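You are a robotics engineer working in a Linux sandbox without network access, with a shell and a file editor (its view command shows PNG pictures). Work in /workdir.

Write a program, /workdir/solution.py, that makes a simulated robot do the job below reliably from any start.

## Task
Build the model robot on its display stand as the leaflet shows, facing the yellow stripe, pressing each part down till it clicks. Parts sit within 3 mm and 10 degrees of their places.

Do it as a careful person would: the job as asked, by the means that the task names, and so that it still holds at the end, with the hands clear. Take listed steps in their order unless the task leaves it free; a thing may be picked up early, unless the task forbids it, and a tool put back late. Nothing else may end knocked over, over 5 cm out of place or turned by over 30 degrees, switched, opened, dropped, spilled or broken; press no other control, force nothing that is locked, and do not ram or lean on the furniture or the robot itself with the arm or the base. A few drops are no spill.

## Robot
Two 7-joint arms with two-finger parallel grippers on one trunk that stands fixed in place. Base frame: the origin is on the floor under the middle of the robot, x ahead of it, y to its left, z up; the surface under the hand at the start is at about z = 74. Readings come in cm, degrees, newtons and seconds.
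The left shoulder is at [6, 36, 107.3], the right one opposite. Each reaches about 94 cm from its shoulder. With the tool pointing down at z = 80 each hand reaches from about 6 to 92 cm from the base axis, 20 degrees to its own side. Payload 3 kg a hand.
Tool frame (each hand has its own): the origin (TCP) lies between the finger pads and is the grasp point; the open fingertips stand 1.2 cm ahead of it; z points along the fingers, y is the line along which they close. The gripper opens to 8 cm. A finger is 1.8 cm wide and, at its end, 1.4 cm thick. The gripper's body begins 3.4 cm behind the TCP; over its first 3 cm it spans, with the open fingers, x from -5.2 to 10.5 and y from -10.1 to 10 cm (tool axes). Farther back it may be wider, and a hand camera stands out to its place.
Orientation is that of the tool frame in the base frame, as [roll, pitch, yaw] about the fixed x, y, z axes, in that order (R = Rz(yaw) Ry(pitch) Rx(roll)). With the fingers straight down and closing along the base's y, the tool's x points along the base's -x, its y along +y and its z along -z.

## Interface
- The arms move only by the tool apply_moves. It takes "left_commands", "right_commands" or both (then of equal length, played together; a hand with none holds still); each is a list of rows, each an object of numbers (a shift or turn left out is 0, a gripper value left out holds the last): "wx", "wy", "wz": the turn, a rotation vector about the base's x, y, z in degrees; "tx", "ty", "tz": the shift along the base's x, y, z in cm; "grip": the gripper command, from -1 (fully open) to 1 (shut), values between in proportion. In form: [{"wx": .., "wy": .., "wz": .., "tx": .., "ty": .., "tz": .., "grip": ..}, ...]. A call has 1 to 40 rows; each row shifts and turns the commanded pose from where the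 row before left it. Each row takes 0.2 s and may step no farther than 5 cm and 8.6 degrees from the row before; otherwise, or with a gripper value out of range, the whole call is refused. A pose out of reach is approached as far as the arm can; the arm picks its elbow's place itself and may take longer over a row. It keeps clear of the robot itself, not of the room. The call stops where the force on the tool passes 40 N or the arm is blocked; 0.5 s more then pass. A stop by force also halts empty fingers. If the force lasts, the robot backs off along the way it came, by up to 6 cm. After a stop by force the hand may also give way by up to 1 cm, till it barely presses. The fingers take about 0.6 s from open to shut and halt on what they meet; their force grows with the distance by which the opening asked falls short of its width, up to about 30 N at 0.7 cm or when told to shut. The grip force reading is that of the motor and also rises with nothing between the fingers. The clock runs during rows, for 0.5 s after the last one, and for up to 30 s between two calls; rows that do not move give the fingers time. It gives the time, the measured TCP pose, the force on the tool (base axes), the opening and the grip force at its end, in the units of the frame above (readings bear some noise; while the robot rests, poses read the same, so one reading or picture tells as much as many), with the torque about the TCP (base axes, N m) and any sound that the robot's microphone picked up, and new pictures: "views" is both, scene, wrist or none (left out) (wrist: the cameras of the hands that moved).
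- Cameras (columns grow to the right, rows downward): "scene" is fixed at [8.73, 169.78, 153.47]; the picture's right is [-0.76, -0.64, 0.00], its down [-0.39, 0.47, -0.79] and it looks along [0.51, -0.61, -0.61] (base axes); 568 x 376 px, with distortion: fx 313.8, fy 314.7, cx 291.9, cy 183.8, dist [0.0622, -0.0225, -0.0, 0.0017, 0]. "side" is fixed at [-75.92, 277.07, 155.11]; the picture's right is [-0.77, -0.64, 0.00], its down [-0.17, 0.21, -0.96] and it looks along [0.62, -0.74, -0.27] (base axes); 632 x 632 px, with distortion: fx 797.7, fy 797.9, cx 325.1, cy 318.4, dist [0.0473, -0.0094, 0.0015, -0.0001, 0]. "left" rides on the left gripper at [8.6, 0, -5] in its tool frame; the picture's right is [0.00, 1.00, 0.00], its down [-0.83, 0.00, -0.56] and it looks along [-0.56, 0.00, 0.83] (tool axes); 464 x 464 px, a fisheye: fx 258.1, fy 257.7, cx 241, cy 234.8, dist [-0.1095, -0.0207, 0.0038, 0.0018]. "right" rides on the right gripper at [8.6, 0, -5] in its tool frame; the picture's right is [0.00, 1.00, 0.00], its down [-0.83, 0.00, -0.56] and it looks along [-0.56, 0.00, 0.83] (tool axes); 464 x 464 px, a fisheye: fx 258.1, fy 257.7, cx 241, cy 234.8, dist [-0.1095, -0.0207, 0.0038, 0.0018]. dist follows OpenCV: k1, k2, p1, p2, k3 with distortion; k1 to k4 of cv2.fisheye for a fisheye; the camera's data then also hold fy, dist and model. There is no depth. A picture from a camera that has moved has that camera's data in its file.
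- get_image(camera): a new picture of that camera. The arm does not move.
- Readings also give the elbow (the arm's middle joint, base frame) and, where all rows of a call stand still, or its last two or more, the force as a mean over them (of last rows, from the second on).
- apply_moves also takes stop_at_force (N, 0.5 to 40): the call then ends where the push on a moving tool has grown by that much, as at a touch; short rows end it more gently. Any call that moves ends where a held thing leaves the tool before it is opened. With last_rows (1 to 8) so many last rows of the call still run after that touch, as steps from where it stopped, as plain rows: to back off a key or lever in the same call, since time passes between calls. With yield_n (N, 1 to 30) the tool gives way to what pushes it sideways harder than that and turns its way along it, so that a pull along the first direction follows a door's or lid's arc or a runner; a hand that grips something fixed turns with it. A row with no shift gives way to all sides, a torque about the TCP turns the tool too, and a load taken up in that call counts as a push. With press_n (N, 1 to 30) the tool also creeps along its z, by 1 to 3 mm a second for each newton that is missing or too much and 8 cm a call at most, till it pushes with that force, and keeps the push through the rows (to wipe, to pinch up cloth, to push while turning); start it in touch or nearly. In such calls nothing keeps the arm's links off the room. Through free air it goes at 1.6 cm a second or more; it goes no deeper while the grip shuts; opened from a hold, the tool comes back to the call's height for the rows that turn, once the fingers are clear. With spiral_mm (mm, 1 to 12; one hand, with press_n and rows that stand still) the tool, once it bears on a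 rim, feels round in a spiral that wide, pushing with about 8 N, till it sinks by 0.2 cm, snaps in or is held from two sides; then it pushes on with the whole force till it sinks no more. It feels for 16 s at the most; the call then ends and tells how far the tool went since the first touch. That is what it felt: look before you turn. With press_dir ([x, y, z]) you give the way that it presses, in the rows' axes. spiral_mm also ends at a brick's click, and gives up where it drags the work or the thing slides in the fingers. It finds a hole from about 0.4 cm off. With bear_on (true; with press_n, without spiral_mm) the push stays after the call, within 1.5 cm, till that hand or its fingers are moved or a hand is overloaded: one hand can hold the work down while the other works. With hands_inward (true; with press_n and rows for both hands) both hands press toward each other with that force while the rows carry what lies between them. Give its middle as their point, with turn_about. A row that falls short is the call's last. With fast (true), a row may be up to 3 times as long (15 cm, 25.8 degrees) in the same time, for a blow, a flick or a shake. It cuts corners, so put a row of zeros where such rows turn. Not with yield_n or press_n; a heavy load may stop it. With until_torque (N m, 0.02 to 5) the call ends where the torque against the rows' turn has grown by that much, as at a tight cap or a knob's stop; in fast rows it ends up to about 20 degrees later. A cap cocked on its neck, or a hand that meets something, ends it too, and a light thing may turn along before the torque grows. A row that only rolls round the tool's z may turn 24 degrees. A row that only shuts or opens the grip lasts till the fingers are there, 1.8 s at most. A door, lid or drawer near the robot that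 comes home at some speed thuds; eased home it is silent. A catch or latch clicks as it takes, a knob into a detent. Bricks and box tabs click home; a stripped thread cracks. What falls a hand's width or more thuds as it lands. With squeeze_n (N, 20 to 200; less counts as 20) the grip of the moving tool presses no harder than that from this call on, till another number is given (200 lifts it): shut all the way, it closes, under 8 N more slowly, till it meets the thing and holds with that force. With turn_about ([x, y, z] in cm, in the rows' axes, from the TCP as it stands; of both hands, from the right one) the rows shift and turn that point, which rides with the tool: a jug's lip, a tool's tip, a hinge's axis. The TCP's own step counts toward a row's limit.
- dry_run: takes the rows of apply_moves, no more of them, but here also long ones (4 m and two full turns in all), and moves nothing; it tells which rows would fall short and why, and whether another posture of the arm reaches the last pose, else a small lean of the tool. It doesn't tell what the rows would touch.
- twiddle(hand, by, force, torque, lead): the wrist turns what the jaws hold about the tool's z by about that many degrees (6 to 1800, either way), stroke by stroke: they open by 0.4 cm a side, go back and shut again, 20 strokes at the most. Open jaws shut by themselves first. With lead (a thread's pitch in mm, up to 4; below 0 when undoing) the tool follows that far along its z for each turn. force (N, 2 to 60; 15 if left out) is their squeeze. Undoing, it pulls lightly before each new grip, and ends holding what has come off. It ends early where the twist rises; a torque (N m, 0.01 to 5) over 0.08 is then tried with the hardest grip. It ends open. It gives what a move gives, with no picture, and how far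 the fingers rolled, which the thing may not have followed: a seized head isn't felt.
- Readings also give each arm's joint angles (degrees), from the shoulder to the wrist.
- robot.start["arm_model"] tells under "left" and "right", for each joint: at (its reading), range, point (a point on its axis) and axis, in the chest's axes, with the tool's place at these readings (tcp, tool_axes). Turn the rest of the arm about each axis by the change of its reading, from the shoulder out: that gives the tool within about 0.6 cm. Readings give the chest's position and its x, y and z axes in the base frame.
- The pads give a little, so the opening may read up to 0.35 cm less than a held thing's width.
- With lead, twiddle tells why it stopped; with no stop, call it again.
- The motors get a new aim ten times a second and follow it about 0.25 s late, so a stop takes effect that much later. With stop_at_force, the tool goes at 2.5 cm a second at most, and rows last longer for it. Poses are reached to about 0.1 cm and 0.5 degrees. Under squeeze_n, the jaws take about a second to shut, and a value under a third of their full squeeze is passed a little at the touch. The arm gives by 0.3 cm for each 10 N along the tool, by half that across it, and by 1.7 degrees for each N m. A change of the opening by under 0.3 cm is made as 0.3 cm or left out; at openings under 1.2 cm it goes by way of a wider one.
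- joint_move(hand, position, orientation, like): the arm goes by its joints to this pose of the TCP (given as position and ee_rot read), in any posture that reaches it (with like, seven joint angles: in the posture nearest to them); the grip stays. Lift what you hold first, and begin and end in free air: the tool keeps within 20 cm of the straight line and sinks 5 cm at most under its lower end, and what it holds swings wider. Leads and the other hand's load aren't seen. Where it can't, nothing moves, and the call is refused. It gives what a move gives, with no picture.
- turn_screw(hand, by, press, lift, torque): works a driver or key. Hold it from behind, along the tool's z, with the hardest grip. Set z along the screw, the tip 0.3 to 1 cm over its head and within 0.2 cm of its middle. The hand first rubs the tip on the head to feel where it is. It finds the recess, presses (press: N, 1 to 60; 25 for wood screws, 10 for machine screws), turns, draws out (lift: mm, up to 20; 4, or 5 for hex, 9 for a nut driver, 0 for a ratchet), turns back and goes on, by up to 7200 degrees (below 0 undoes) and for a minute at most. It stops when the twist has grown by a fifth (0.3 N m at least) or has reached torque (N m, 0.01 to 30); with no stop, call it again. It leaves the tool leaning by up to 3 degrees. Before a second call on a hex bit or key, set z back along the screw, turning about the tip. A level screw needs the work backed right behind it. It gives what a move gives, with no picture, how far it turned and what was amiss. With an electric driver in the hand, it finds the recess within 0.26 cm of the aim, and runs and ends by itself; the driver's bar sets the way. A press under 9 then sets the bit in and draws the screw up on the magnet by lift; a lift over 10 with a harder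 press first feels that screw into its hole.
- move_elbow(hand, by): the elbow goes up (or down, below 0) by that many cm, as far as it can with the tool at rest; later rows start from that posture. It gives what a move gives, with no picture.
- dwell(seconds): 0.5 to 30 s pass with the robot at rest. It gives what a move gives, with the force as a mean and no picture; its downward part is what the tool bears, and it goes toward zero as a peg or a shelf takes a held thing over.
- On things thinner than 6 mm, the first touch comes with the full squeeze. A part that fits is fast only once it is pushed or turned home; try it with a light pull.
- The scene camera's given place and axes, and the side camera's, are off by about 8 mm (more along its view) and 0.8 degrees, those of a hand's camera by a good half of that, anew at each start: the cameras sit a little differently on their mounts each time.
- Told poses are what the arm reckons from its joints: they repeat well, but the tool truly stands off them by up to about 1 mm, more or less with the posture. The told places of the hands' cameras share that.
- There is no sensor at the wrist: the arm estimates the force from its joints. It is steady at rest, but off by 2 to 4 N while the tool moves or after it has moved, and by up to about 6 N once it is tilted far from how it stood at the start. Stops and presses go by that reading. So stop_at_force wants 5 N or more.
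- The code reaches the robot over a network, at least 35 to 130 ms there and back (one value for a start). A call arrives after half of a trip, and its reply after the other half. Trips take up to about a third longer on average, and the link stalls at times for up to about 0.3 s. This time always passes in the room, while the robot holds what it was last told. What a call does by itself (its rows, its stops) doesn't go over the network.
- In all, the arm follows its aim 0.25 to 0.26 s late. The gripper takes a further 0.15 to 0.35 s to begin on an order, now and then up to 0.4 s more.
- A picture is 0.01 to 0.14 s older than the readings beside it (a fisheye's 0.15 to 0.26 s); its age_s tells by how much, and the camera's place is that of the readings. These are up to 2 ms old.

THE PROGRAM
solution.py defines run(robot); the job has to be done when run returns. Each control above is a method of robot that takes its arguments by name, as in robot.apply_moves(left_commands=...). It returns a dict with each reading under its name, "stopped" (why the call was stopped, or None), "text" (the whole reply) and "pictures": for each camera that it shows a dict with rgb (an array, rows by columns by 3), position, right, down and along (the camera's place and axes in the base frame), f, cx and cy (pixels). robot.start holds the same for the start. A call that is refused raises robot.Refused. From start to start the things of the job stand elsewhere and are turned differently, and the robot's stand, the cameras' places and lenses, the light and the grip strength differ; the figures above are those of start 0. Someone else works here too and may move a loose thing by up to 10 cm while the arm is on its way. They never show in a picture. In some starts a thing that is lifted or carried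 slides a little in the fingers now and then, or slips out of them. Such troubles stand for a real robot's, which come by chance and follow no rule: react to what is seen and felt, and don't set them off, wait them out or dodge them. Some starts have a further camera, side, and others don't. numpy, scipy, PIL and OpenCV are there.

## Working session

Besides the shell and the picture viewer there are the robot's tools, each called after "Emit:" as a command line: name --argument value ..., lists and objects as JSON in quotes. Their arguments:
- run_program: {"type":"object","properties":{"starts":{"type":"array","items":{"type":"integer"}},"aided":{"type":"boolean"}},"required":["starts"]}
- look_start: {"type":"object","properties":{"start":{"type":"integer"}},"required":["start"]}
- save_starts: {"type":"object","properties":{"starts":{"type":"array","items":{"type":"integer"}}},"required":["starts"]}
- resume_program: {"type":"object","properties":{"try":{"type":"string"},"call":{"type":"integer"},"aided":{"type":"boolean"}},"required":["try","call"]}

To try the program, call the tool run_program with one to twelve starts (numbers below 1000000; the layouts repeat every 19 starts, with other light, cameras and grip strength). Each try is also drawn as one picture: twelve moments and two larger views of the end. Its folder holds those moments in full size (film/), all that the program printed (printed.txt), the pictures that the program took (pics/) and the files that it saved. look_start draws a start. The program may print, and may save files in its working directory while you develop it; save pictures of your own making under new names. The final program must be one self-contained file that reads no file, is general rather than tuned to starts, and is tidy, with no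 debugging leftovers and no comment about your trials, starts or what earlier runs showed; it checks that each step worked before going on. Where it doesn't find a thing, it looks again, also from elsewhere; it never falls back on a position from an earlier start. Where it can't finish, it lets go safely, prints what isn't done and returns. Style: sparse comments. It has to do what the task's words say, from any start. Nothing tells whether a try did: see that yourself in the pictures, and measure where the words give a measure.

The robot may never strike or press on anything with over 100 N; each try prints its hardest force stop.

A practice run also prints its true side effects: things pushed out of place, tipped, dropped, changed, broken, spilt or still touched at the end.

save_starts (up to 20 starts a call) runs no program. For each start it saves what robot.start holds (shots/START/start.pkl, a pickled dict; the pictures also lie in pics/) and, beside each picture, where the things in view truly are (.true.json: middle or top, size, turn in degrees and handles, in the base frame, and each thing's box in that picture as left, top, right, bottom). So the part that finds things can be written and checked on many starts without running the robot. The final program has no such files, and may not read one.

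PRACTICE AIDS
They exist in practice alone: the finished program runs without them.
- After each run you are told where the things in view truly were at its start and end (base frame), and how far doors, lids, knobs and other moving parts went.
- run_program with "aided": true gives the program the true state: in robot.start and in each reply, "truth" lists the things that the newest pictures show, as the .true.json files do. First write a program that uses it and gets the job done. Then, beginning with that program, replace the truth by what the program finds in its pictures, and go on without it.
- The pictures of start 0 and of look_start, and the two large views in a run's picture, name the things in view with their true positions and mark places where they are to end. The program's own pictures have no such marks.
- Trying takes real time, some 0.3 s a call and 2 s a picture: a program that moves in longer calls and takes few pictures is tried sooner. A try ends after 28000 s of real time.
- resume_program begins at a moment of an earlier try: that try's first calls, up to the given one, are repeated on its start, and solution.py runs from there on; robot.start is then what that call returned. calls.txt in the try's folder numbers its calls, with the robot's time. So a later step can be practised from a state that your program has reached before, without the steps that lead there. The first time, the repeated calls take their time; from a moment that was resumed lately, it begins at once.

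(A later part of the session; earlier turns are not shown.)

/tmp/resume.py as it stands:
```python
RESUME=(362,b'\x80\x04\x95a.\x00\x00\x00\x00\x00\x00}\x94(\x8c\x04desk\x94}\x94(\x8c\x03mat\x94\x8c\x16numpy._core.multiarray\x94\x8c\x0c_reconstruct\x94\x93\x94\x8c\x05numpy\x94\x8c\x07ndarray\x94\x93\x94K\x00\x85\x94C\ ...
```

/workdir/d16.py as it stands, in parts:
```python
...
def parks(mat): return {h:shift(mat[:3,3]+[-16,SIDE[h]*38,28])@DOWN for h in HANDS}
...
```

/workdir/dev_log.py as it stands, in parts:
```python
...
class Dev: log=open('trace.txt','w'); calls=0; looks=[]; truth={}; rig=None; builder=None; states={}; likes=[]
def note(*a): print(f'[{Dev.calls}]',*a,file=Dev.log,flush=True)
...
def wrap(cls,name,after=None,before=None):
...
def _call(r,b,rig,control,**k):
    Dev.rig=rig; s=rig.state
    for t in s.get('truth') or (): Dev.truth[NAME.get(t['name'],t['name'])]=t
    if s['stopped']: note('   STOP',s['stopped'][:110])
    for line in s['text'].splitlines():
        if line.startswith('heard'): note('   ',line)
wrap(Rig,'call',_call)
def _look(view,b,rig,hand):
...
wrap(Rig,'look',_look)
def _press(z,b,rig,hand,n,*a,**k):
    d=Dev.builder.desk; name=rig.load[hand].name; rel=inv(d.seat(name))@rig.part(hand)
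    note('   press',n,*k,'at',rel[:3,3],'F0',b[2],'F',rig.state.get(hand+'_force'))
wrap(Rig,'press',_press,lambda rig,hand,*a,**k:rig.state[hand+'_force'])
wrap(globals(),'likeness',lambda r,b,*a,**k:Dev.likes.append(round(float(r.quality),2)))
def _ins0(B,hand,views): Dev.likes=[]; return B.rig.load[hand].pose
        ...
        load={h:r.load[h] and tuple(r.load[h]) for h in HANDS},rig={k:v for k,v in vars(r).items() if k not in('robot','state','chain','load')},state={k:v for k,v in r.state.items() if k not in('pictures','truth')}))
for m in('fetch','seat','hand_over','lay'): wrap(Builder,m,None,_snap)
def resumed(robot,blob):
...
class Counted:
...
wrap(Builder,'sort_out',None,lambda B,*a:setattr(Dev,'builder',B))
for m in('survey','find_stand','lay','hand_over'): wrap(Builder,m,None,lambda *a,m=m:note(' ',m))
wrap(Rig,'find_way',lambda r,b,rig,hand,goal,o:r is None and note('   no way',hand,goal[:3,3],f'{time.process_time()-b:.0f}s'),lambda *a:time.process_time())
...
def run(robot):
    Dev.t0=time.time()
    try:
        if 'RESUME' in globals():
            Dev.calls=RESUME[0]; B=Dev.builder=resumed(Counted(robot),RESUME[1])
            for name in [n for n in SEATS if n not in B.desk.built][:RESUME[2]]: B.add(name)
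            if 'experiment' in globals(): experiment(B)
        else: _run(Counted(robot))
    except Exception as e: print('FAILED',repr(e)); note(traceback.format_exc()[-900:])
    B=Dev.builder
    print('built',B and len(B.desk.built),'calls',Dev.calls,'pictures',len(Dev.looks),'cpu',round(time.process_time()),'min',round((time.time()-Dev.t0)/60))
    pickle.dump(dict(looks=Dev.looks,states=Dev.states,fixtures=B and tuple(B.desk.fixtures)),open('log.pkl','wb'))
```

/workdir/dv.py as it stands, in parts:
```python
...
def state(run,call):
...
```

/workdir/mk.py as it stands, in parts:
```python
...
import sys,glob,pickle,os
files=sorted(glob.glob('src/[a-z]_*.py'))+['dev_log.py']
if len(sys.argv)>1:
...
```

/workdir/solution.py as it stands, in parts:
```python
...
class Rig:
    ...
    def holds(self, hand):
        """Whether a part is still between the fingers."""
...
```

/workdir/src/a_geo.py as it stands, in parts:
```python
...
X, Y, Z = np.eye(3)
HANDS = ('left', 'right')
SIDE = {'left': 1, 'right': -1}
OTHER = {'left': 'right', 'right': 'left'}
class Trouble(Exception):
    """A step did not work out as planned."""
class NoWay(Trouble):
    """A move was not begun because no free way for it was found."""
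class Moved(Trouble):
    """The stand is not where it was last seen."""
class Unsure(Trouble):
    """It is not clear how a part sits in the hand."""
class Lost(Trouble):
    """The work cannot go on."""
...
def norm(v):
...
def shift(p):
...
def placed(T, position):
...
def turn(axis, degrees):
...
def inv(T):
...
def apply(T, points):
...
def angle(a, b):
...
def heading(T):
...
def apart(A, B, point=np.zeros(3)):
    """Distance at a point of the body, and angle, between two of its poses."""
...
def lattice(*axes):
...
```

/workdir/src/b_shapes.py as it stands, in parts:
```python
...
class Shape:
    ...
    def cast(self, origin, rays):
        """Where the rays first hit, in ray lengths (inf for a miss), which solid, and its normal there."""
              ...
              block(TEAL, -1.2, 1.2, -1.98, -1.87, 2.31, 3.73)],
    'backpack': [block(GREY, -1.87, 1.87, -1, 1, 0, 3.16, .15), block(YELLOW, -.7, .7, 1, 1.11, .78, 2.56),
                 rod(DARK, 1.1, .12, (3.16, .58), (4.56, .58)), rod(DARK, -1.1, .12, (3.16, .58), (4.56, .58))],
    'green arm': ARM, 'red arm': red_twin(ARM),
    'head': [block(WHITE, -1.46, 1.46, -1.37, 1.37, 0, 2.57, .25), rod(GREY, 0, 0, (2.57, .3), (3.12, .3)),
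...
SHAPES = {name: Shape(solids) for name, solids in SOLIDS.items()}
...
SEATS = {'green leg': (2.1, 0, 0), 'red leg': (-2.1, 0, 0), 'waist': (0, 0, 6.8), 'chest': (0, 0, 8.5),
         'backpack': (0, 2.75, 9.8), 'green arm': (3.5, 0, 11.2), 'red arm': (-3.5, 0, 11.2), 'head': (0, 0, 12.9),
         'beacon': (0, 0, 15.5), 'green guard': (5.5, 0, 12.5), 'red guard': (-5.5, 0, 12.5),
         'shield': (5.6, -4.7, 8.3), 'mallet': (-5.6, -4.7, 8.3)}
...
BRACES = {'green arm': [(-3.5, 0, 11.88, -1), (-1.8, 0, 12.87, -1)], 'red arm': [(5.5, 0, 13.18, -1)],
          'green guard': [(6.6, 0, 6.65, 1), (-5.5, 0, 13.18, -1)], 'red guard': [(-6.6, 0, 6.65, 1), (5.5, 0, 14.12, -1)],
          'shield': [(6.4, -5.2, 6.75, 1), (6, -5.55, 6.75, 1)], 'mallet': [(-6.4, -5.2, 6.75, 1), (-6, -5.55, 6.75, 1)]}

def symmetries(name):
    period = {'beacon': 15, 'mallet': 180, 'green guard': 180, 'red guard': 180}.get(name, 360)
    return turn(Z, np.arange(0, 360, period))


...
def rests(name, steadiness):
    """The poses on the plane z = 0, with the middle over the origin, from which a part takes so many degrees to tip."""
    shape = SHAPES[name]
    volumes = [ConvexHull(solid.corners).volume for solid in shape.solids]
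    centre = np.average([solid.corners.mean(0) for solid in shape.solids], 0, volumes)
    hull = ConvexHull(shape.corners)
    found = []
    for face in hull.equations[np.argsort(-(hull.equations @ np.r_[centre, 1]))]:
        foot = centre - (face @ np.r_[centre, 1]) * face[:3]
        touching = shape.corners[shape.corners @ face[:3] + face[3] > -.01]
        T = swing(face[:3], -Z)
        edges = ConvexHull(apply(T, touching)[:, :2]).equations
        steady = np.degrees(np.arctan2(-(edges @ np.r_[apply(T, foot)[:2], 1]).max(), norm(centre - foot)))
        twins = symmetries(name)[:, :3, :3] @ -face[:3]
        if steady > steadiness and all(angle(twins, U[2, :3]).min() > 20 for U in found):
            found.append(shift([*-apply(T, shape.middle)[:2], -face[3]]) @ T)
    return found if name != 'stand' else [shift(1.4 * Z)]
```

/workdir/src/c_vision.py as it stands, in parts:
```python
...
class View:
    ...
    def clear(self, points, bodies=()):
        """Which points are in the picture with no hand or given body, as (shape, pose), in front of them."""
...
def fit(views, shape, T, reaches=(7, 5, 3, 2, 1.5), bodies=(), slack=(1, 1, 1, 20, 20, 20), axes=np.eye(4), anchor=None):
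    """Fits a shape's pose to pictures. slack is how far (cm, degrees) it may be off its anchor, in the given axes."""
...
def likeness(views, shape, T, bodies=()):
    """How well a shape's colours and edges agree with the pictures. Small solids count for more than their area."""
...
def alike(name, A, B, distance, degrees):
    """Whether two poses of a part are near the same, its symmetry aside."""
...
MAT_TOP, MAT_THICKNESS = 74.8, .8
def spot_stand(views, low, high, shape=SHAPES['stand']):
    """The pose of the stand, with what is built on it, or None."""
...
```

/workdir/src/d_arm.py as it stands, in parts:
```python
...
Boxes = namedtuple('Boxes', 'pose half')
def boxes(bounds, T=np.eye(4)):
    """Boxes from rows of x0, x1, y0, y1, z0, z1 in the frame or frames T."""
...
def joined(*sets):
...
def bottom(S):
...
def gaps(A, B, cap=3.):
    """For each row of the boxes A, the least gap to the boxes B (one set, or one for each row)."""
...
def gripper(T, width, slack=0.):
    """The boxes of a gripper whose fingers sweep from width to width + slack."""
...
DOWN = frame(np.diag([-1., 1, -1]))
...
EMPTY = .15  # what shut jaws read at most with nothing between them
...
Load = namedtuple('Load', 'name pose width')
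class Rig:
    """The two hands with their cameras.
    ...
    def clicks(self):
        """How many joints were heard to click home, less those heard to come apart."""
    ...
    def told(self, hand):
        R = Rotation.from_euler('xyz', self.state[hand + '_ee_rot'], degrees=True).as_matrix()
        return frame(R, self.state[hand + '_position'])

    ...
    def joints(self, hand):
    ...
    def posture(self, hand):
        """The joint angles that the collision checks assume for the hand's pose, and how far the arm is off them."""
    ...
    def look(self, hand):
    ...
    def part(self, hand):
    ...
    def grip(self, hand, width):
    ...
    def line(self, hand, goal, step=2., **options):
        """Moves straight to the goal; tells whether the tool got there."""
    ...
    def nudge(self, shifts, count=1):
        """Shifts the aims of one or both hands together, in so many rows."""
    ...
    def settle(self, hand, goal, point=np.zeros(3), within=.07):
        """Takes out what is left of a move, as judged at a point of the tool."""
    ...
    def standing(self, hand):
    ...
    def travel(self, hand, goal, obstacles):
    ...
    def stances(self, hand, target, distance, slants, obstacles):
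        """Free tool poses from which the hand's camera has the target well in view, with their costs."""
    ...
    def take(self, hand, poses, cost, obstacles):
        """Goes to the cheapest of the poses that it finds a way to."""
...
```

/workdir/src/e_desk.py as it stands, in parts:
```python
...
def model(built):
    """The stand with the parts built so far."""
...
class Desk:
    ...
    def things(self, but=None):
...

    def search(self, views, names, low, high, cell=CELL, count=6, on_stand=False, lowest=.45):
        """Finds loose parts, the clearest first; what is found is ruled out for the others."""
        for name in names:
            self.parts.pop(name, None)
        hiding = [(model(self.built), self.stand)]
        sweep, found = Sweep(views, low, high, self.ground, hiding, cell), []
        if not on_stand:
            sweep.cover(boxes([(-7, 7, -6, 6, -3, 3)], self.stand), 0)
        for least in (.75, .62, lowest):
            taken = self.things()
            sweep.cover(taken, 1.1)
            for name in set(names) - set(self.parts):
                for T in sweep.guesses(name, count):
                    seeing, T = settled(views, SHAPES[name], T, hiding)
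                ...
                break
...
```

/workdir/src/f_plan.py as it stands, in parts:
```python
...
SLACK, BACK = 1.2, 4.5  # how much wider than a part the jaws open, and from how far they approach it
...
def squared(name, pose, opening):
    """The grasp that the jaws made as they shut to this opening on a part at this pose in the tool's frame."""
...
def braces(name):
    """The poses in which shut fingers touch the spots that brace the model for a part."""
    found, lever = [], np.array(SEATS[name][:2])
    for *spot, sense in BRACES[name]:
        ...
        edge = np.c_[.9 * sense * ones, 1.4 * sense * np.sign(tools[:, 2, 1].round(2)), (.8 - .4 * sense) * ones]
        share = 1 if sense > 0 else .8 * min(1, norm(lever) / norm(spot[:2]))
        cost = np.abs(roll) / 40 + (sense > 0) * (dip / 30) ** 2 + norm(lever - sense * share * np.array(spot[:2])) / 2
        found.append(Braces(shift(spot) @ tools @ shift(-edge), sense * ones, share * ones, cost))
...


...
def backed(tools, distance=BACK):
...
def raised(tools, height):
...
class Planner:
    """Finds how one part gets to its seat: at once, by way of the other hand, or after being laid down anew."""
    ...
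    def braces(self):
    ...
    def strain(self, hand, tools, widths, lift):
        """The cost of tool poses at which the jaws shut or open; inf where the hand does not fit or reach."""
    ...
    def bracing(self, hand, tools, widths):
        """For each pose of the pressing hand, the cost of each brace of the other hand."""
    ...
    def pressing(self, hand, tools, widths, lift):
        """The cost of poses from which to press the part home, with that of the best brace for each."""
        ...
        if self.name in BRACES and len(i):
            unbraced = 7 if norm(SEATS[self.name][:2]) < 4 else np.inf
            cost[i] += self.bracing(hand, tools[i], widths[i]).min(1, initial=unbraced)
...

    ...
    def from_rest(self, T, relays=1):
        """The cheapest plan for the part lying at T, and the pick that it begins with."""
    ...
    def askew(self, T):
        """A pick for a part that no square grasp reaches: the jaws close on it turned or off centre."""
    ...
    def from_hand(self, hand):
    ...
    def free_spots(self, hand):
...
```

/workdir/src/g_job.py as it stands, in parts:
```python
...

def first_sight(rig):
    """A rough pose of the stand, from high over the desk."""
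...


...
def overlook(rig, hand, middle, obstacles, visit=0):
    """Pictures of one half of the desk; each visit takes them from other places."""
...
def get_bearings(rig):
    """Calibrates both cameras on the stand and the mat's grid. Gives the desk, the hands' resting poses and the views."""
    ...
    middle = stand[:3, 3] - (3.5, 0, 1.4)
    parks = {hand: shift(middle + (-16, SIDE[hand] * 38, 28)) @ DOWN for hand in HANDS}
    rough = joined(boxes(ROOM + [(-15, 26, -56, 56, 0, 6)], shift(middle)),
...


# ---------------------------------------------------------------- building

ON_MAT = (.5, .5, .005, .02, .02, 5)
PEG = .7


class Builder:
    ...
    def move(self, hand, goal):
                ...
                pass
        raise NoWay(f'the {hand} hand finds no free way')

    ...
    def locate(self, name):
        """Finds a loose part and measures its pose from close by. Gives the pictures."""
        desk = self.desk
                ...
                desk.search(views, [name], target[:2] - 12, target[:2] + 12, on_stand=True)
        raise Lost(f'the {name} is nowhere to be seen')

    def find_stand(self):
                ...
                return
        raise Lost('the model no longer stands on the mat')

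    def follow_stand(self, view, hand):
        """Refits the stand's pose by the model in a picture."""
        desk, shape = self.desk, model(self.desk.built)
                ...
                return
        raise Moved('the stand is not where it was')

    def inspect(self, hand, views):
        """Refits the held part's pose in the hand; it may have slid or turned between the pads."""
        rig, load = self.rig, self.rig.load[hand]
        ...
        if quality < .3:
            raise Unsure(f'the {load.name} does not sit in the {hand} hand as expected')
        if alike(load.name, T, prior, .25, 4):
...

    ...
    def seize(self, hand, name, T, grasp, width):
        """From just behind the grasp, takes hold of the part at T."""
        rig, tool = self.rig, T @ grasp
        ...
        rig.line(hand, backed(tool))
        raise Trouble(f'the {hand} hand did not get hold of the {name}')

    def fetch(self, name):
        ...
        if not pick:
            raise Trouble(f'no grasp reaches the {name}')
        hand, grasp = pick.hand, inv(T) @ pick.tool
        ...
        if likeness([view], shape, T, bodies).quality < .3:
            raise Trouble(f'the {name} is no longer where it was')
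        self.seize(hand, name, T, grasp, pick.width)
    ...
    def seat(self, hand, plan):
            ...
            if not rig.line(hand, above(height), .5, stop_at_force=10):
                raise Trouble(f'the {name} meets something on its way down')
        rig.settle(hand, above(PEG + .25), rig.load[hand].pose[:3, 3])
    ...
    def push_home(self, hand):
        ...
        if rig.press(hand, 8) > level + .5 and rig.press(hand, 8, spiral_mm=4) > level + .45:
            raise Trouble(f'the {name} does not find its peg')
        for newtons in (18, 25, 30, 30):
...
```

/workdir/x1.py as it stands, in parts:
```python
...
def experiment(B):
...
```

```bash
cd /workdir && python3 - <<'EOF'
s=open('src/g_job.py').read()
a=s.index('# ---------------------------------------------------------------- building')
head=s[:a].rstrip()+'\n'
head=head.replace("def first_sight(rig):","ON_MAT = (.5, .5, .005, .02, .02, 5)\n\n\ndef first_sight(rig):").replace("(-16, SIDE[hand] * 38, 28)","(-10, SIDE[hand] * 41, 28)")
open('src/g_bearings.py','w').write(head)
EOF
rm src/g_job.py
cat > src/h_push.py <<'EOF'
from g_bearings import *


# ---------------------------------------------------------------- pushing

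PEG, TOUCH, FULL = .7, 4.5, 30  # a peg's height; the newtons of a touch and of a full push
PROBES = [np.zeros(3)] + [apply(turn(Z, degrees), radius * X) for radius, first in ((.11, 0), (.19, 30), (.22, 0))
                          for degrees in range(first, 360, 60)]


def lever(name):
    return norm(SEATS[name][:2])


class Push:
    """A push with one hand that grows in small steps and is taken off again the same way.

    idle holds the force readings of the unloaded hands.
    """

    def __init__(self, rig, hand, idle):
        self.rig, self.hand, self.idle = rig, hand, idle
        self.top, self.heard = rig.tool(hand)[2, 3], rig.heard
        self.sent = {who: np.zeros(3) for who in idle}

    def give(self, hand):
        """How far a hand yields to one upright newton."""
        return .015 * (1 + self.rig.tool(hand)[2, 2] ** 2)

    def bear(self, newtons, depth, rung=4., brace=None):
        """Steps down till the force or the depth is reached or something is heard.

        The other hand keeps up at its brace: it either props the model just off the mat, so that
        it takes the whole load, or holds it down with its share of the force.
        """
        rig, hand, helper = self.rig, self.hand, OTHER[self.hand]
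        for _ in range(36):
            force = {who: rig.force(who) - idle for who, idle in self.idle.items()}
            lift = rig.tool(hand)[2, 3] - self.top
            if force[hand][2] > newtons or lift < -depth or rig.heard != self.heard or norm(self.sent.get(helper, X)) > 2:
                return
            shifts = {who: .01 * (f - np.clip(f, -2.5, 2.5)) * (1, 1, 0) for who, f in force.items()}
            more = rung
            if brace:
                behind = .1 - lift if brace.sense > 0 else self.give(helper) * (brace.share * force[hand][2] - force[helper][2])
                more *= behind < .07
                shifts[helper][2] = brace.sense * (np.clip(behind, -.1, .12) + more * brace.share * self.give(helper))
            shifts[hand][2] = -more * self.give(hand)
            self.sent = {who: self.sent[who] + by for who, by in shifts.items()}
            rig.nudge(shifts)
            if rig.state['stopped']:
                return

    def ease(self):
        self.rig.nudge({who: -by for who, by in self.sent.items()}, 3)
EOF
cat > src/i_job.py <<'EOF'
from h_push import *


# ---------------------------------------------------------------- building

class Builder:
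    def __init__(self, rig):
        self.rig, self.shunned, self.surveys, self.unheard = rig, [], 0, 0
        self.desk, self.parks, views = get_bearings(rig)
        self.sort_out(views, 0)

    def planner(self, name):
        return Planner(self.rig, self.desk, name, self.parks, self.shunned)

    # moving about

    def move(self, hand, goal):
        rig, obstacles = self.rig, self.desk.obstacles()
        hub = self.desk.mat @ shift([-5, SIDE[hand] * 26, 20]) @ DOWN
        for stops in ([], [backed(goal, 6)], [backed(rig.tool(hand), 5)], [hub], [hub, backed(goal, 6)]):
            try:
                for pose in stops + [goal]:
                    rig.travel(hand, pose, obstacles)
                return
            except NoWay:
                pass
        raise NoWay(f'the {hand} hand finds no free way')

    def park(self, hand):
        """Takes an empty hand out of the way, and its arm back to the usual posture."""
        rig = self.rig
        if apart(rig.tool(hand), self.parks[hand])[0] > 2:
            self.move(hand, self.parks[hand])
            usual, off = rig.posture(hand)
            if off > 15:
                rig.call('joint_move', hand=hand, position=rig.state[hand + '_position'],
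                         orientation=rig.state[hand + '_ee_rot'], like=usual.tolist())

    def back_off(self, hand):
        self.rig.line(hand, backed(self.rig.tool(hand), BACK + .5), stop_at_force=15)

    def let_go(self, hand):
        self.rig.load[hand] = None
        self.rig.grip(hand, self.rig.width(hand) + SLACK + .1)
        self.back_off(hand)

    # looking for things

    def sort_out(self, views, margin):
        desk = self.desk
        names = [name for name in SEATS if name not in desk.built]
        desk.search(views, names, desk.mat[:2, 3] - (15, 49 + margin), desk.mat[:2, 3] + (14.6 + margin, 49 + margin),
                    on_stand=margin > 0)

    def survey(self):
        self.surveys += 1
        views = []
        for hand in HANDS:
            self.park(OTHER[hand])
            self.rig.grip(hand, 8)
            views += overlook(self.rig, hand, self.desk.mat[:3, 3], self.desk.obstacles(), self.surveys)
        self.sort_out(views, 7)

    def look_round(self, target, distance=17):
        """Two pictures of a place from different sides, taken by an empty hand."""
        rig, views = self.rig, []
        hand = min(HANDS, key=lambda hand: (bool(rig.load[hand]), SIDE[hand] * (self.desk.mat[1, 3] / 2 - target[1])))
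        if not rig.load[OTHER[hand]]:
            self.park(OTHER[hand])
        if rig.posture(hand)[1] > 40:
            self.park(hand)
        rig.grip(hand, 8)
        for _ in range(2):
            poses, sight, cost = rig.stances(hand, target, distance, (25, 40), self.desk.obstacles())
            for view in views:
                cost += np.maximum(55 - angle(target - view.eye, sight), 0) / 8
            rig.take(hand, poses, cost, self.desk.obstacles())
            views.append(rig.look(hand))
        return views

    def locate(self, name):
        """Finds a loose part and measures its pose from close by. Gives the pictures."""
        desk = self.desk
        for attempt in range(7):
            if name not in desk.parts:
                self.survey()
            if name in desk.parts:
                target = apply(desk.parts[name], SHAPES[name].middle)
                views = self.look_round(target, 17 + 2 * (attempt % 3))
                desk.review(views, target, name)
                desk.search(views, [name], target[:2] - 3, target[:2] + 3, .2, 12, True, .6 if attempt < 2 else .42)
                if name in desk.parts:
                    return views
                desk.search(views, [name], target[:2] - 12, target[:2] + 12, on_stand=True)
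        raise Lost(f'the {name} is nowhere to be seen')

    def find_stand(self):
        desk = self.desk
        for distance in (30, 36, 42):
            views = self.look_round(desk.stand[:3, 3], distance)
            stand = spot_stand(views, desk.stand[:2, 3] - 12, desk.stand[:2, 3] + 12, model(desk.built))
            if stand is not None:
                stand = placed(turn(Z, heading(stand)), [*stand[:2, 3], MAT_TOP + 1.4])
                desk.stand = fit(views, model(desk.built), stand, slack=ON_MAT)
                return
        raise Lost('the model no longer stands on the mat')

    def follow_stand(self, view, hand):
        """Refits the stand's pose by the model in a picture."""
        desk, shape = self.desk, model(self.desk.built)
        bodies = [(SHAPES[self.rig.load[hand].name], self.rig.part(hand))] if self.rig.load[hand] else []
        for reaches in ((5, 3, 2, 1.5), (20, 14, 10, 7, 5, 3, 2, 1.5)):
            stand = fit([view], shape, desk.stand, reaches, bodies, ON_MAT)
            if likeness([view], shape, stand, bodies).quality > .45:
                desk.stand = stand
                return
        raise Moved('the stand is not where it was')

    def inspect(self, hand, views):
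        """Refits the held part's pose in the hand; it may have slid or turned between the pads."""
        rig, load = self.rig, self.rig.load[hand]
        shape, tool, bodies = SHAPES[load.name], rig.tool(hand), [(model(self.desk.built), self.desk.stand)]
        prior, fits = tool @ load.pose, []
        for degrees, sink in ((0, 0), (0, .5), (14, 0), (-14, 0), (0, 1.1), (30, .3), (-30, .3)):
            T = shift(-sink * Z) @ tool @ turn(Y, degrees) @ load.pose
            T = fit(views, shape, T, (9, 6, 4, 3, 2, 1.5), bodies, (.15, .2, .3, 4, 12, 4), tool)
            quality = likeness(views, shape, T, bodies).quality
            fits.append((quality - .04 * bool(fits) - min(apart(T, prior)[1] / 150, .12), quality, T))
            if fits[0][1] > .7 and alike(load.name, fits[0][2], prior, .25, 4):
                break
        _, quality, T = max(fits, key=lambda f: f[0])
        if quality < .3:
            raise Unsure(f'the {load.name} does not sit in the {hand} hand as expected')
        if alike(load.name, T, prior, .25, 4):
            T = fit(views, shape, T, (2, 1.5), bodies, (.04, .2, .04, 1, 3, 1), tool, prior)
        rig.load[hand] = load._replace(pose=inv(tool) @ T)

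    # handling a part

    def seize(self, hand, name, T, grasp, width):
        """From just behind the grasp, takes hold of the part at T."""
        rig, tool = self.rig, T @ grasp
        rig.line(hand, backed(tool, BACK - .5))
        if rig.line(hand, tool, .5, stop_at_force=10):
            rig.settle(hand, tool)
            pose, opening = inv(rig.tool(hand)) @ T, rig.grip(hand, 0)
            square = squared(name, pose, opening)
            if max(min(width, square.width) - .7, EMPTY) < opening < width + .4:
                rig.load[hand] = Load(name, inv(square.pose), opening)
                return
            rig.grip(hand, width + SLACK)
        self.shunned.append((hand, tool))
        rig.line(hand, backed(tool))
        raise Trouble(f'the {hand} hand did not get hold of the {name}')

    def fetch(self, name):
        rig, desk, shape = self.rig, self.desk, SHAPES[name]
        views = self.locate(name)
        T, planner = desk.parts[name], self.planner(name)
        pick = planner.from_rest(T)[1] or planner.askew(T)
        if not pick:
            raise Trouble(f'no grasp reaches the {name}')
        hand, grasp = pick.hand, inv(T) @ pick.tool
        self.park(OTHER[hand])
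        rig.grip(hand, pick.width + SLACK)
        try:
            self.move(hand, backed(pick.tool))
        except NoWay:
            self.shunned.append((hand, pick.tool))
            raise
        view, bodies = rig.look(hand), desk.bodies(T[:3, 3], name)
        T = fit(views + [view], shape, T, (3, 2, 1.5), bodies, (.3, .3, .1, 3, 3, 5))
        if likeness([view], shape, T, bodies).quality < .3:
            raise Trouble(f'the {name} is no longer where it was')
        self.seize(hand, name, T, grasp, pick.width)
        del desk.parts[name]
        rig.line(hand, raised(rig.tool(hand), 3), 1., stop_at_force=15)
        self.inspect(hand, [rig.look(hand)])

    def lay(self, hand, plan):
        rig, name = self.rig, self.rig.load[hand].name
        lying = plan.tool @ rig.load[hand].pose
        self.move(hand, raised(plan.tool, 3))
        self.inspect(hand, [rig.look(hand)])
        tool = rig.tool(hand)
        lowest = min(apply(rig.part(hand), SHAPES[name].corners)[:, 2].min() - .03,
                     bottom(gripper(tool, rig.width(hand), SLACK)) - .15)
        rig.line(hand, raised(tool, MAT_TOP - lowest), .4, stop_at_force=8)
        self.let_go(hand)
        self.desk.parts[name] = lying

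    def put_down(self, hand):
        """Sets a part down by touch where there is room, however it sits in the hand."""
        rig, name = self.rig, self.rig.load[hand].name
        planner, tool = self.planner(name), rig.tool(hand)
        level = placed(tool if angle(tool[:3, 2], -Z) < 48 else DOWN, 2.5 * Z)
        tools = np.array([shift(spot) @ turn(Z, yaw) @ level for spot in planner.free_spots(hand) for yaw in range(0, 360, 30)])
        cost = planner.strain(hand, tools, np.full(len(tools), rig.width(hand)), 3) + norm(tools[:, :3, 3] - tool[:3, 3]) / 20
        rig.take(hand, raised(tools, 2 * SHAPES[name].radius - 1), cost, self.desk.obstacles())
        tool = rig.tool(hand)
        rig.line(hand, raised(tool, MAT_TOP + .2 - bottom(gripper(tool, rig.width(hand), SLACK))), .25, stop_at_force=6)
        self.desk.guess(name, rig.part(hand))
        self.let_go(hand)

    def hand_over(self, giver, plan):
        rig, taker, name = self.rig, OTHER[giver], self.rig.load[giver].name
        grasp, width = plan.next_grasp.pose, plan.next_grasp.width
        planned = rig.load[giver].pose
        self.move(giver, plan.tool)
        self.inspect(giver, [rig.look(giver)])
        if not alike(name, planned, rig.load[giver].pose, .3, 6):
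            return
        rig.grip(taker, width + SLACK)
        self.move(taker, backed(rig.part(giver) @ grasp))
        self.inspect(giver, [rig.look(giver), rig.look(taker)])
        if not alike(name, planned, rig.load[giver].pose, .4, 8):
            return
        self.seize(taker, name, rig.part(giver), grasp, width)
        self.let_go(giver)
        self.inspect(taker, [rig.look(taker), rig.look(giver)])

    # fitting a part

    def seat(self, hand, plan):
        rig, desk, name = self.rig, self.desk, self.rig.load[hand].name
        planned = rig.load[hand].pose
        turned = inv(desk.seat(name)) @ plan.tool @ planned

        def above(height, aside=0):
            return desk.seat(name) @ shift(aside + height * Z) @ turned @ inv(rig.load[hand].pose)

        def clearance(height, aside, cap):
            tools = above(height, aside).reshape(-1, 4, 4)
            return gaps(joined(boxes(SHAPES[name].bounds, tools @ planned), gripper(tools, rig.width(hand))), desk.things(), cap)

        hover = next((height for height in np.arange(4.5, 12, 1.5) if clearance(height, 0, 2.)[0] > 1.5), 4.5)
        heights = np.linspace(PEG + .9, hover, 8)[:, None]
        wide = max(lattice((0, -.4, .4), (0, -.4, .4), [0]), key=lambda by: clearance(heights, by, .6).min() - .2 * norm(by))
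        self.move(hand, above(hover, wide))
        brace = self.ready_brace(hand, name, plan.tool)
        for height, aside in ((PEG + .9, wide), (PEG + .4, 0)):
            view = rig.look(hand)
            self.inspect(hand, [view])
            self.follow_stand(view, hand)
            gap = rig.part(hand)[2, 3] - desk.seat(name)[2, 3]
            if not alike(name, planned, rig.load[hand].pose, .4, 8):
                rig.line(hand, raised(rig.tool(hand), max(hover - gap, .5)))
                return
            if apart(rig.tool(hand), above(gap, aside))[0] > .15:
                rig.line(hand, above(gap, aside))
            if not rig.line(hand, above(height, aside), .5, stop_at_force=10):
                raise Trouble(f'the {name} meets something on its way down')
        idle = rig.force(hand)
        self.find_peg(hand, above, idle)
        desk.built += (name,)
        try:
            self.press_home(hand, idle, brace)
        finally:
            self.let_go(hand)

    def find_peg(self, hand, above, idle):
        """Feels about over the peg with light touches till the held part sinks onto it."""
        rig, (name, pose, _) = self.rig, self.rig.load[hand]
        firm = 50 / max(lever(name), 4.5)
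        for aside in PROBES:
            rig.settle(hand, above(PEG + .3, aside), pose[:3, 3], .045)
            push = Push(rig, hand, {hand: idle})
            for newtons in (TOUCH, .8 * firm):
                push.bear(newtons, PEG + .6, .35 * firm)
                height = rig.part(hand)[2, 3] - self.desk.seat(name)[2, 3]
                if -.25 < height < .34:
                    return
                if height > PEG:
                    break
            push.ease()
            if height < 0 or rig.heard != push.heard:
                break
        raise Trouble(f'the {name} does not find its peg')

    def at_brace(self, brace, gap=.5):
        return raised(self.desk.stand @ brace.pose, -gap * brace.sense)

    def ready_brace(self, hand, name, tool):
        """Where a push from this pose needs a brace, brings the other hand's shut fingers before one."""
        if name not in BRACES:
            return None
        rig, helper, planner = self.rig, OTHER[hand], self.planner(name)
        cost = planner.bracing(hand, tool[None], np.array([rig.width(hand)]))[0]
        rig.grip(helper, 0)
        for i in np.argsort(cost)[:min(np.isfinite(cost).sum(), 5)]:
            brace = planner.braces[helper].pick(i)
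            try:
                self.move(helper, backed(self.at_brace(brace)))
            except NoWay:
                self.shunned.append((helper, self.at_brace(brace)))
                continue
            rig.look(helper)
            return brace
        if lever(name) > UNBRACED:
            raise NoWay(f'the {helper} hand cannot brace the model for the {name}')
        return None

    def press_home(self, hand, idle, brace):
        """From a light touch, pushes harder till something clicks."""
        rig, helper, idle = self.rig, OTHER[hand], {hand: idle}
        if brace:
            rig.line(helper, backed(self.at_brace(brace), BACK - .5))
            if not rig.line(helper, self.at_brace(brace), .4, stop_at_force=7):
                self.shunned.append((helper, self.at_brace(brace)))
                raise Trouble(f'the {helper} hand meets something on its way to the brace')
            rig.line(helper, self.at_brace(brace, .2))
            idle[helper] = rig.force(helper)
        push = Push(rig, hand, idle)
        try:
            push.bear(FULL, .8, brace=brace)
        finally:
            push.ease()
        if brace:
            rig.line(helper, self.at_brace(brace))
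            self.back_off(helper)

    def poke(self, name):
        """Presses with shut fingers on the model's top over a part's socket."""
        rig, desk = self.rig, self.desk
        high = np.r_[SEATS[name][:2], 30]
        spots = shift(high - (model(desk.built).cast(high, -Z[None])[0] - 1.8) * Z) @ turn(Z, np.arange(0, 360, 15)) @ DOWN
        planner = self.planner(name)
        cost = [planner.pressing(hand, desk.stand @ spots, np.zeros(len(spots)), 4.5) for hand in HANDS]
        if np.min(cost) == np.inf:
            return
        side, i = np.unravel_index(np.argmin(cost), np.shape(cost))
        hand = HANDS[side]
        self.park(OTHER[hand])
        rig.grip(hand, 0)
        self.move(hand, backed(desk.stand @ spots[i]))
        brace = self.ready_brace(hand, name, desk.stand @ spots[i])
        self.follow_stand(rig.look(hand), hand)
        rig.line(hand, backed(desk.stand @ spots[i], BACK - .5))
        rig.line(hand, desk.stand @ spots[i], .3, stop_at_force=7)
        idle = np.minimum(rig.force(hand), 4)
        Push(rig, hand, {hand: idle}).bear(TOUCH, 1.5, 2.5)
        self.press_home(hand, idle, brace)
        self.back_off(hand)

    def mend(self):
        """If the clicks heard do not add up, presses on the joints that may be loose."""
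        built = self.desk.built
        for name in 2 * ('waist', built[-1]) + ('green arm', 'red arm'):
            if name in built and self.rig.clicks() + self.unheard < len(built):
                self.poke(name)
        self.unheard = len(built) - self.rig.clicks()

    # the whole job

    def advance(self, name):
        """Takes the next step that brings a part toward its seat."""
        hand = next((hand for hand in HANDS if self.rig.load[hand]), None)
        if hand is None:
            return self.fetch(name)
        self.park(OTHER[hand])
        plan = self.planner(name).from_hand(hand)
        if not plan.step:
            return self.put_down(hand)
        try:
            {'seat': self.seat, 'pass': self.hand_over, 'lay': self.lay}[plan.step](hand, plan)
        except Trouble:
            if self.rig.load[hand]:
                self.shunned.append((hand, plan.tool))
            raise

    def recover(self, name, trouble):
        """Gets the hands clear after a step that failed, and finds out what has changed."""
        rig, desk = self.rig, self.desk
        if rig.dropped is not None and name not in desk.built and not any(rig.load.values()):
            desk.guess(name, rig.dropped)
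        rig.dropped = None
        for hand in sorted(HANDS, key=lambda hand: bool(rig.load[hand])):
            body = Boxes(*(a[None] for a in rig.standing(hand)))
            if gaps(body, joined(desk.things(), rig.standing(OTHER[hand])))[0] < 1.5 or isinstance(trouble, Moved):
                if rig.load[hand]:
                    rig.line(hand, raised(rig.tool(hand), 3.5), stop_at_force=15)
                else:
                    self.back_off(hand)
        if isinstance(trouble, Moved):
            self.find_stand()
        for hand in HANDS:
            if isinstance(trouble, Unsure) and rig.load[hand]:
                self.park(OTHER[hand])
                self.put_down(hand)

    def add(self, name):
        """Gets one part from where it lies to its seat, and makes sure that it holds."""
        self.shunned, trouble = [], None
        for _ in range(30):
            try:
                if trouble:
                    self.recover(name, trouble)
                trouble = None
                if name in self.desk.built:
                    return self.mend()
                self.advance(name)
            except Lost:
                raise
            except (Trouble, ValueError) as error:
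                trouble = error
        raise Lost(f'the {name} could not be fitted ({trouble})')

    def withdraw(self):
        """Sets down whatever is still held and takes both hands clear."""
        for hand in 2 * sorted(HANDS, key=lambda hand: bool(self.rig.load[hand])):
            try:
                if self.rig.load[hand]:
                    self.put_down(hand)
                self.park(hand)
            except Trouble as trouble:
                print(f'While withdrawing: {trouble}.')


def run(robot):
    rig, builder = Rig(robot), None
    for _ in range(3):
        try:
            builder = builder or Builder(rig)
        except Trouble as trouble:
            print(f'Looking again: {trouble}.')
    if builder is None:
        print('Nothing is built: the stand and the mat could not be made out.')
        return
    try:
        for name in SEATS:
            builder.add(name)
    except Lost as trouble:
        print(f'Cannot go on: {trouble}.')
    builder.withdraw()
    missing = [name for name in SEATS if name not in builder.desk.built]
    print('Not fitted: ' + ', '.join(missing) + '.' if missing else 'All parts are on the model.')
    if builder.unheard > 0:
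        print(f'Pressed hard but not heard to click: {builder.unheard} of the joints.')
EOF
python3 - <<'EOF'
def sub(path, old, new, count=1):
    s=open(path).read(); assert s.count(old)>=1, (path, old[:50]); open(path,'w').write(s.replace(old,new,count))
sub('src/f_plan.py',"unbraced = 7 if norm(SEATS[self.name][:2]) < 4 else np.inf","unbraced = np.inf if lever(self.name) > UNBRACED else 7")
sub('src/f_plan.py',"found, lever = [], np.array(SEATS[name][:2])","found = []")
sub('src/f_plan.py',"share = 1 if sense > 0 else .8 * min(1, norm(lever) / norm(spot[:2]))\n        cost = np.abs(roll) / 40 + (sense > 0) * (dip / 30) ** 2 + norm(lever - sense * share * np.array(spot[:2])) / 2",
 "share = 1 if sense > 0 else .8 * min(1, lever(name) / norm(spot[:2]))\n        cost = np.abs(roll) / 40 + (sense > 0) * (dip / 30) ** 2 + norm((SEATS[name] - sense * share * np.array(spot))[:2]) / 2")
sub('src/h_push.py','''def lever(name):
    return norm(SEATS[name][:2])


''','')
sub('src/b_shapes.py','''

def symmetries(name):''','''UNBRACED = 4  # how far from the middle a push may do without a brace if none can be reached


def lever(name):
    return norm(SEATS[name][:2])


def symmetries(name):''')
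sub('src/e_desk.py','''    def search(self, views''','''    def guess(self, name, T):
        """Takes a part to lie on the mat below a pose."""
        self.parts[name] = shift([*apply(T, SHAPES[name].middle)[:2], MAT_TOP]) @ rests(name, 4)[0]

    def review(self, views, near, but):
        """Looks anew for the parts near a point that the pictures do not show at their places."""
        for name, T in list(self.parts.items()):
            middle, bodies = apply(T, SHAPES[name].middle), self.bodies(T[:3, 3], name)
            seeing = [view for view in views if view.clear(middle[None], bodies)[0] and angle(view.eye - middle, Z) < 55]
            if name != but and norm(middle - near) < 16 and seeing and likeness(seeing, SHAPES[name], T, bodies).quality < .2:
                self.search(views, [name], middle[:2] - 12, middle[:2] + 12)

    def search(self, views''')
s=open('dev_log.py').read()
a=s.index('def _press('); b=s.index("wrap(globals(),'likeness'")
s=s[:a]+'''def _nudge(r,b,rig,shifts,count=1):
    P=Dev.push
    if count==1: Dev.rungs.append(' '.join(f"{rig.tool(h)[2,3]-Dev.tops[h]:.2f}|"+','.join(f'{c:.0f}' for c in rig.force(h)-P.idle[h]) for h in P.idle))
wrap(Rig,'nudge',_nudge)
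def _b0(P,*a,**k):
    Dev.push=P; Dev.rungs=[]; Dev.tops={h:P.rig.tool(h)[2,3] for h in HANDS}
def _bear(r,b,P,n,*a,**k):
    rig,h=P.rig,P.hand; d=Dev.builder.desk; L=rig.load[h]
    at=(inv(d.seat(L.name))@rig.part(h))[:3,3] if L else (inv(d.stand)@rig.tool(h))[:3,3]
    note('   bear',round(n),'at',at,'F',(rig.force(h)-P.idle[h]).round(),rig.heard[len(P.heard):].replace('heard:',''),'n',len(Dev.rungs))
    if n>20: note('      rungs',' ; '.join(Dev.rungs))
wrap(Push,'bear',_bear,_b0)
wrap(Builder,'ready_brace',lambda r,b,B,hand,name,tool:r and note('  brace',r.sense,r.pose[:3,3],r.pose[:3,2].round(1),round(float(r.cost),1),'look',len(Dev.looks)-1,'off',round(B.rig.posture(OTHER[hand])[1])))
wrap(Builder,'recover',None,lambda B,name,t:not isinstance(t,Trouble) and note(' ERROR',''.join(traceback.format_exception(t))[-700:]))
'''+s[b:]
s=s.replace("for m in('survey','find_stand','lay','hand_over')","for m in('survey','find_stand','lay','hand_over','put_down','poke')")
s=s.replace("for m in('fetch','seat','hand_over','lay'): wrap","for m in('fetch','seat','hand_over','lay','poke','put_down'): wrap")
s=s.replace("    if s['stopped']: note(","    if control=='joint_move': note('   reposture',k['hand'],round(b),'->',round(rig.posture(k['hand'])[1]))\n    if s['stopped']: note(").replace("wrap(Rig,'call',_call)","wrap(Rig,'call',_call,lambda rig,control,**k:control=='joint_move' and rig.posture(k['hand'])[1])")
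s=s.replace("Dev.calls=RESUME[0]; B=Dev.builder=resumed(Counted(robot),RESUME[1])","Dev.calls=RESUME[0]; B=Dev.builder=resumed(Counted(robot),RESUME[1])\n            if not hasattr(B,'unheard'): B.unheard=0; B.rig.heard='snap'*len(B.desk.built); B.rig.dropped=None; B.parks={h:shift(B.desk.mat[:3,3]+(-10,SIDE[h]*41,28))@DOWN for h in HANDS}")
s=s.replace("            if 'experiment' in globals(): experiment(B)","            if 'experiment' in globals(): experiment(B)\n            B.withdraw()")
open('dev_log.py','w').write(s)
EOF
cat > d26.py <<'EOF'
from dv import *
for run,call in [a.split(':') for a in sys.argv[1:]]:
    B=state(run,int(call)); d=B.desk; B.shunned=[]; B.parks={h:shift(d.mat[:3,3]+(-10,SIDE[h]*41,28))@DOWN for h in HANDS}; print(run,d.stand[:3,3],d.mat[:3,3])
    names=list(SEATS)
    for n in names:
        if n in BRACES or n in('beacon','backpack'):
            d.built=tuple(names[:names.index(n)]); d.parts={k:v for k,v in d.parts.items() if k not in d.built}
            t0=time.time(); P=B.planner(n); s=P.seats
            print(' ',n,{h:(round(s[h].min(),1),int(np.isfinite(s[h]).sum())) for h in HANDS},'braces',n in BRACES and {h:(len(P.braces[h].cost),int((P.braces[h].sense>0).sum()),round(P.braces[h].cost.min(initial=99),1)) for h in HANDS},f'{time.time()-t0:.0f}s')
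EOF
export OMP_NUM_THREADS=1; python3 d26.py 015_start26:100 015_start22:100 015_start20:100 015_start19:100
```

```text
015_start26 [56.99  0.03 76.2 ] [53.45 -0.01 74.8 ]
  backpack {'left': (np.float64(2.0), 138), 'right': (np.float64(2.0), 138)} braces False 0s
  green arm {'left': (np.float64(10.6), 13), 'right': (np.float64(4.5), 16)} braces {'left': (41, 0, np.float64(0.8)), 'right': (38, 0, np.float64(0.8))} 2s
  red arm {'left': (np.float64(4.7), 17), 'right': (np.float64(10.9), 11)} braces {'left': (24, 0, np.float64(0.8)), 'right': (24, 0, np.float64(0.8))} 1s
  beacon {'left': (np.float64(2.3), 10), 'right': (np.float64(2.3), 10)} braces False 0s
  green guard {'left': (np.float64(3.1), 34), 'right': (np.float64(2.4), 196)} braces {'left': (16, 2, np.float64(1.0)), 'right': (20, 6, np.float64(1.0))} 2s
  red guard {'left': (np.float64(2.3), 196), 'right': (np.float64(3.1), 43)} braces {'left': (22, 6, np.float64(1.0)), 'right': (17, 1, np.float64(1.0))} 3s
  shield {'left': (np.float64(inf), 0), 'right': (np.float64(inf), 0)} braces {'left': (0, 0, np.float64(99.0)), 'right': (0, 0, np.float64(99.0))} 1s
  mallet {'left': (np.float64(inf), 0), 'right': (np.float64(3.8), 28)} braces {'left': (14, 14, np.float64(1.0)), 'right': (10, 10, np.float64(1.0))} 3s
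015_start22 [72.02 -9.94 76.2 ] [68.49 -9.96 74.8 ]
  backpack {'left': (np.float64(4.0), 50), 'right': (np.float64(2.0), 82)} braces False 0s
  green arm {'left': (np.float64(15.6), 3), 'right': (np.float64(4.5), 19)} braces {'left': (25, 0, np.float64(0.8)), 'right': (29, 0, np.float64(1.3))} 1s
  red arm {'left': (np.float64(5.1), 15), 'right': (np.float64(10.9), 9)} braces {'left': (10, 0, np.float64(0.8)), 'right': (20, 0, np.float64(0.8))} 1s
  beacon {'left': (np.float64(3.5), 7), 'right': (np.float64(2.3), 10)} braces False 0s
  green guard {'left': (np.float64(10.7), 1), 'right': (np.float64(2.4), 198)} braces {'left': (10, 0, np.float64(1.0)), 'right': (14, 6, np.float64(1.0))} 1s
  red guard {'left': (np.float64(2.4), 196), 'right': (np.float64(3.1), 35)} braces {'left': (10, 4, np.float64(1.0)), 'right': (15, 1, np.float64(1.0))} 2s
  shield {'left': (np.float64(inf), 0), 'right': (np.float64(inf), 0)} braces {'left': (0, 0, np.float64(99.0)), 'right': (0, 0, np.float64(99.0))} 1s
  mallet {'left': (np.float64(inf), 0), 'right': (np.float64(3.9), 15)} braces {'left': (12, 12, np.float64(1.0)), 'right': (9, 9, np.float64(1.0))} 2s
015_start20 [61.98  4.99 76.2 ] [58.45  4.96 74.8 ]
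  backpack {'left': (np.float64(2.0), 138), 'right': (np.float64(2.0), 108)} braces False 0s
  green arm {'left': (np.float64(10.6), 13), 'right': (np.float64(4.5), 16)} braces {'left': (42, 0, np.float64(0.8)), 'right': (29, 0, np.float64(1.3))} 2s
  red arm {'left': (np.float64(4.7), 17), 'right': (np.float64(10.9), 6)} braces {'left': (23, 0, np.float64(0.8)), 'right': (24, 0, np.float64(0.8))} 1s
  beacon {'left': (np.float64(2.3), 10), 'right': (np.float64(2.3), 10)} braces False 0s
  green guard {'left': (np.float64(3.1), 39), 'right': (np.float64(2.3), 196)} braces {'left': (16, 2, np.float64(1.0)), 'right': (13, 5, np.float64(1.0))} 2s
  red guard {'left': (np.float64(2.3), 196), 'right': (np.float64(3.1), 43)} braces {'left': (21, 6, np.float64(1.0)), 'right': (16, 0, np.float64(1.0))} 2s
  shield {'left': (np.float64(inf), 0), 'right': (np.float64(inf), 0)} braces {'left': (0, 0, np.float64(99.0)), 'right': (0, 0, np.float64(99.0))} 1s
  mallet {'left': (np.float64(inf), 0), 'right': (np.float64(4.0), 21)} braces {'left': (12, 12, np.float64(1.0)), 'right': (10, 10, np.float64(1.0))} 2s
015_start19 [66.96 -0.   76.2 ] [63.43 -0.01 74.8 ]
  backpack {'left': (np.float64(2.0), 98), 'right': (np.float64(2.0), 98)} braces False 0s
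  green arm {'left': (np.float64(10.6), 9), 'right': (np.float64(4.5), 16)} braces {'left': (35, 0, np.float64(0.8)), 'right': (29, 0, np.float64(1.3))} 1s
  red arm {'left': (np.float64(4.7), 17), 'right': (np.float64(10.9), 7)} braces {'left': (16, 0, np.float64(0.8)), 'right': (20, 0, np.float64(0.8))} 1s
  beacon {'left': (np.float64(2.3), 10), 'right': (np.float64(2.3), 10)} braces False 0s
  green guard {'left': (np.float64(3.1), 36), 'right': (np.float64(2.3), 196)} braces {'left': (14, 0, np.float64(1.0)), 'right': (13, 5, np.float64(1.0))} 2s
  red guard {'left': (np.float64(2.3), 196), 'right': (np.float64(3.1), 32)} braces {'left': (13, 5, np.float64(1.0)), 'right': (14, 0, np.float64(1.0))} 2s
  shield {'left': (np.float64(inf), 0), 'right': (np.float64(inf), 0)} braces {'left': (0, 0, np.float64(99.0)), 'right': (0, 0, np.float64(99.0))} 1s
  mallet {'left': (np.float64(inf), 0), 'right': (np.float64(4.0), 21)} braces {'left': (12, 12, np.float64(1.0)), 'right': (10, 10, np.float64(1.0))} 2s
```

```bash
cd /workdir && cat > d27.py <<'EOF'
from dv import *
import b_shapes
B=state('015_start26',100); d=B.desk; B.shunned=[]; names=list(SEATS); n=sys.argv[1]
d.built=tuple(names[:names.index(n)]); d.parts={}
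P=B.planner(n); things=joined(P.obstacles, boxes(SHAPES[n].bounds, d.seat(n)))
print(SHAPES[n].bounds)
for spot in eval(sys.argv[2]):
    BRACES[n]=[spot]; o=braces(n); tools=raised(d.stand@o.pose,-.3*o.sense[:,None])
    g=np.min([gaps(gripper(m,0),things,.3) for m in (tools,backed(tools,1.5),backed(tools))],0)
    yaw,dip,roll=lattice(np.arange(0,360,15),(10,20,30),(0,-20,20)).T
    print(spot,[(int(yaw[i]),int(dip[i]),int(roll[i]),round(float(g[i]),2)) for i in np.argsort(-g)[:12]])
EOF
export OMP_NUM_THREADS=1; python3 d27.py shield "[(6.4,-5.2,6.75,1),(6.45,-5,6.75,1),(6.45,-4.7,6.75,1),(6.45,-4.4,6.75,1),(6.65,-3,6.65,1),(6.73,-3.45,6.63,1),(4.75,-5,6.75,1),(4.75,-4.7,6.75,1)]"
```

```text
[[-0.77  0.77 -1.1   0.7   0.    1.38]
 [-1.98  1.98 -1.5  -1.1  -3.05  2.97]]
(6.4, -5.2, 6.75, 1) [(15, 20, 20, 0.09), (15, 10, 20, 0.01), (30, 10, 20, -0.08), (0, 10, 20, -0.19), (0, 20, 20, -0.2), (0, 30, 20, -0.22), (345, 10, 20, -0.42), (15, 30, 20, -0.46), (345, 20, 20, -0.51), (345, 30, 20, -0.55), (330, 10, 20, -0.6), (270, 10, -20, -0.62)]
(6.45, -5, 6.75, 1) [(15, 20, 20, 0.27), (15, 10, 20, 0.2), (0, 30, 20, -0.02), (0, 20, 20, -0.03), (30, 10, 20, -0.04), (0, 10, 20, -0.06), (345, 10, 20, -0.35), (345, 20, 20, -0.37), (345, 30, 20, -0.38), (15, 30, 20, -0.41), (270, 10, 0, -0.51), (270, 10, -20, -0.51)]
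(6.45, -4.7, 6.75, 1) [(15, 10, 20, 0.28), (15, 20, 20, 0.27), (0, 20, 20, 0.18), (0, 30, 20, 0.16), (0, 10, 20, 0.07), (30, 10, 20, 0.04), (345, 30, 20, -0.19), (345, 20, 20, -0.23), (345, 10, 20, -0.3), (0, 10, 0, -0.35), (0, 20, 0, -0.35), (0, 30, 0, -0.35)]
(6.45, -4.4, 6.75, 1) [(15, 10, 20, 0.28), (0, 20, 20, 0.26), (0, 10, 20, 0.24), (0, 30, 20, 0.23), (15, 20, 20, 0.2), (30, 10, 20, 0.15), (345, 30, 20, -0.07), (345, 20, 20, -0.09), (345, 10, 20, -0.09), (0, 10, 0, -0.16), (15, 30, 0, -0.18), (15, 20, 0, -0.2)]
(6.65, -3, 6.65, 1) [(15, 10, 20, 0.26), (0, 10, 0, 0.26), (30, 20, -20, 0.25), (0, 10, 20, 0.24), (345, 10, 20, 0.24), (0, 20, 0, 0.24), (15, 10, 0, 0.23), (15, 20, 20, 0.22), (0, 20, 20, 0.22), (345, 20, 20, 0.21), (330, 10, 20, 0.21), (15, 30, -20, 0.2)]
(6.73, -3.45, 6.63, 1) [(0, 10, 0, 0.3), (0, 20, 0, 0.28), (15, 10, 20, 0.28), (0, 10, 20, 0.28), (345, 10, 20, 0.28), (15, 20, 20, 0.27), (0, 20, 20, 0.26), (15, 10, 0, 0.26), (0, 30, 0, 0.26), (345, 20, 20, 0.26), (0, 30, 20, 0.24), (30, 10, 20, 0.21)]
(4.75, -5, 6.75, 1) [(15, 10, 20, -0.36), (270, 10, 0, -0.51), (270, 10, 20, -0.51), (270, 10, -20, -0.51), (0, 10, -20, -0.57), (0, 20, -20, -0.6), (285, 10, -20, -0.64), (270, 20, -20, -0.66), (270, 20, 20, -0.66), (270, 20, 0, -0.66), (255, 10, -20, -0.71), (255, 20, -20, -0.75)]
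(4.75, -4.7, 6.75, 1) [(15, 10, 20, -0.28), (0, 10, -20, -0.58), (0, 10, 20, -0.65), (0, 20, 20, -0.65), (15, 10, 0, -0.7), (0, 20, -20, -0.73), (270, 10, 0, -0.81), (270, 10, 20, -0.81), (270, 10, -20, -0.81), (255, 10, 0, -0.83), (15, 30, 20, -0.84), (270, 20, 0, -0.84)]
```

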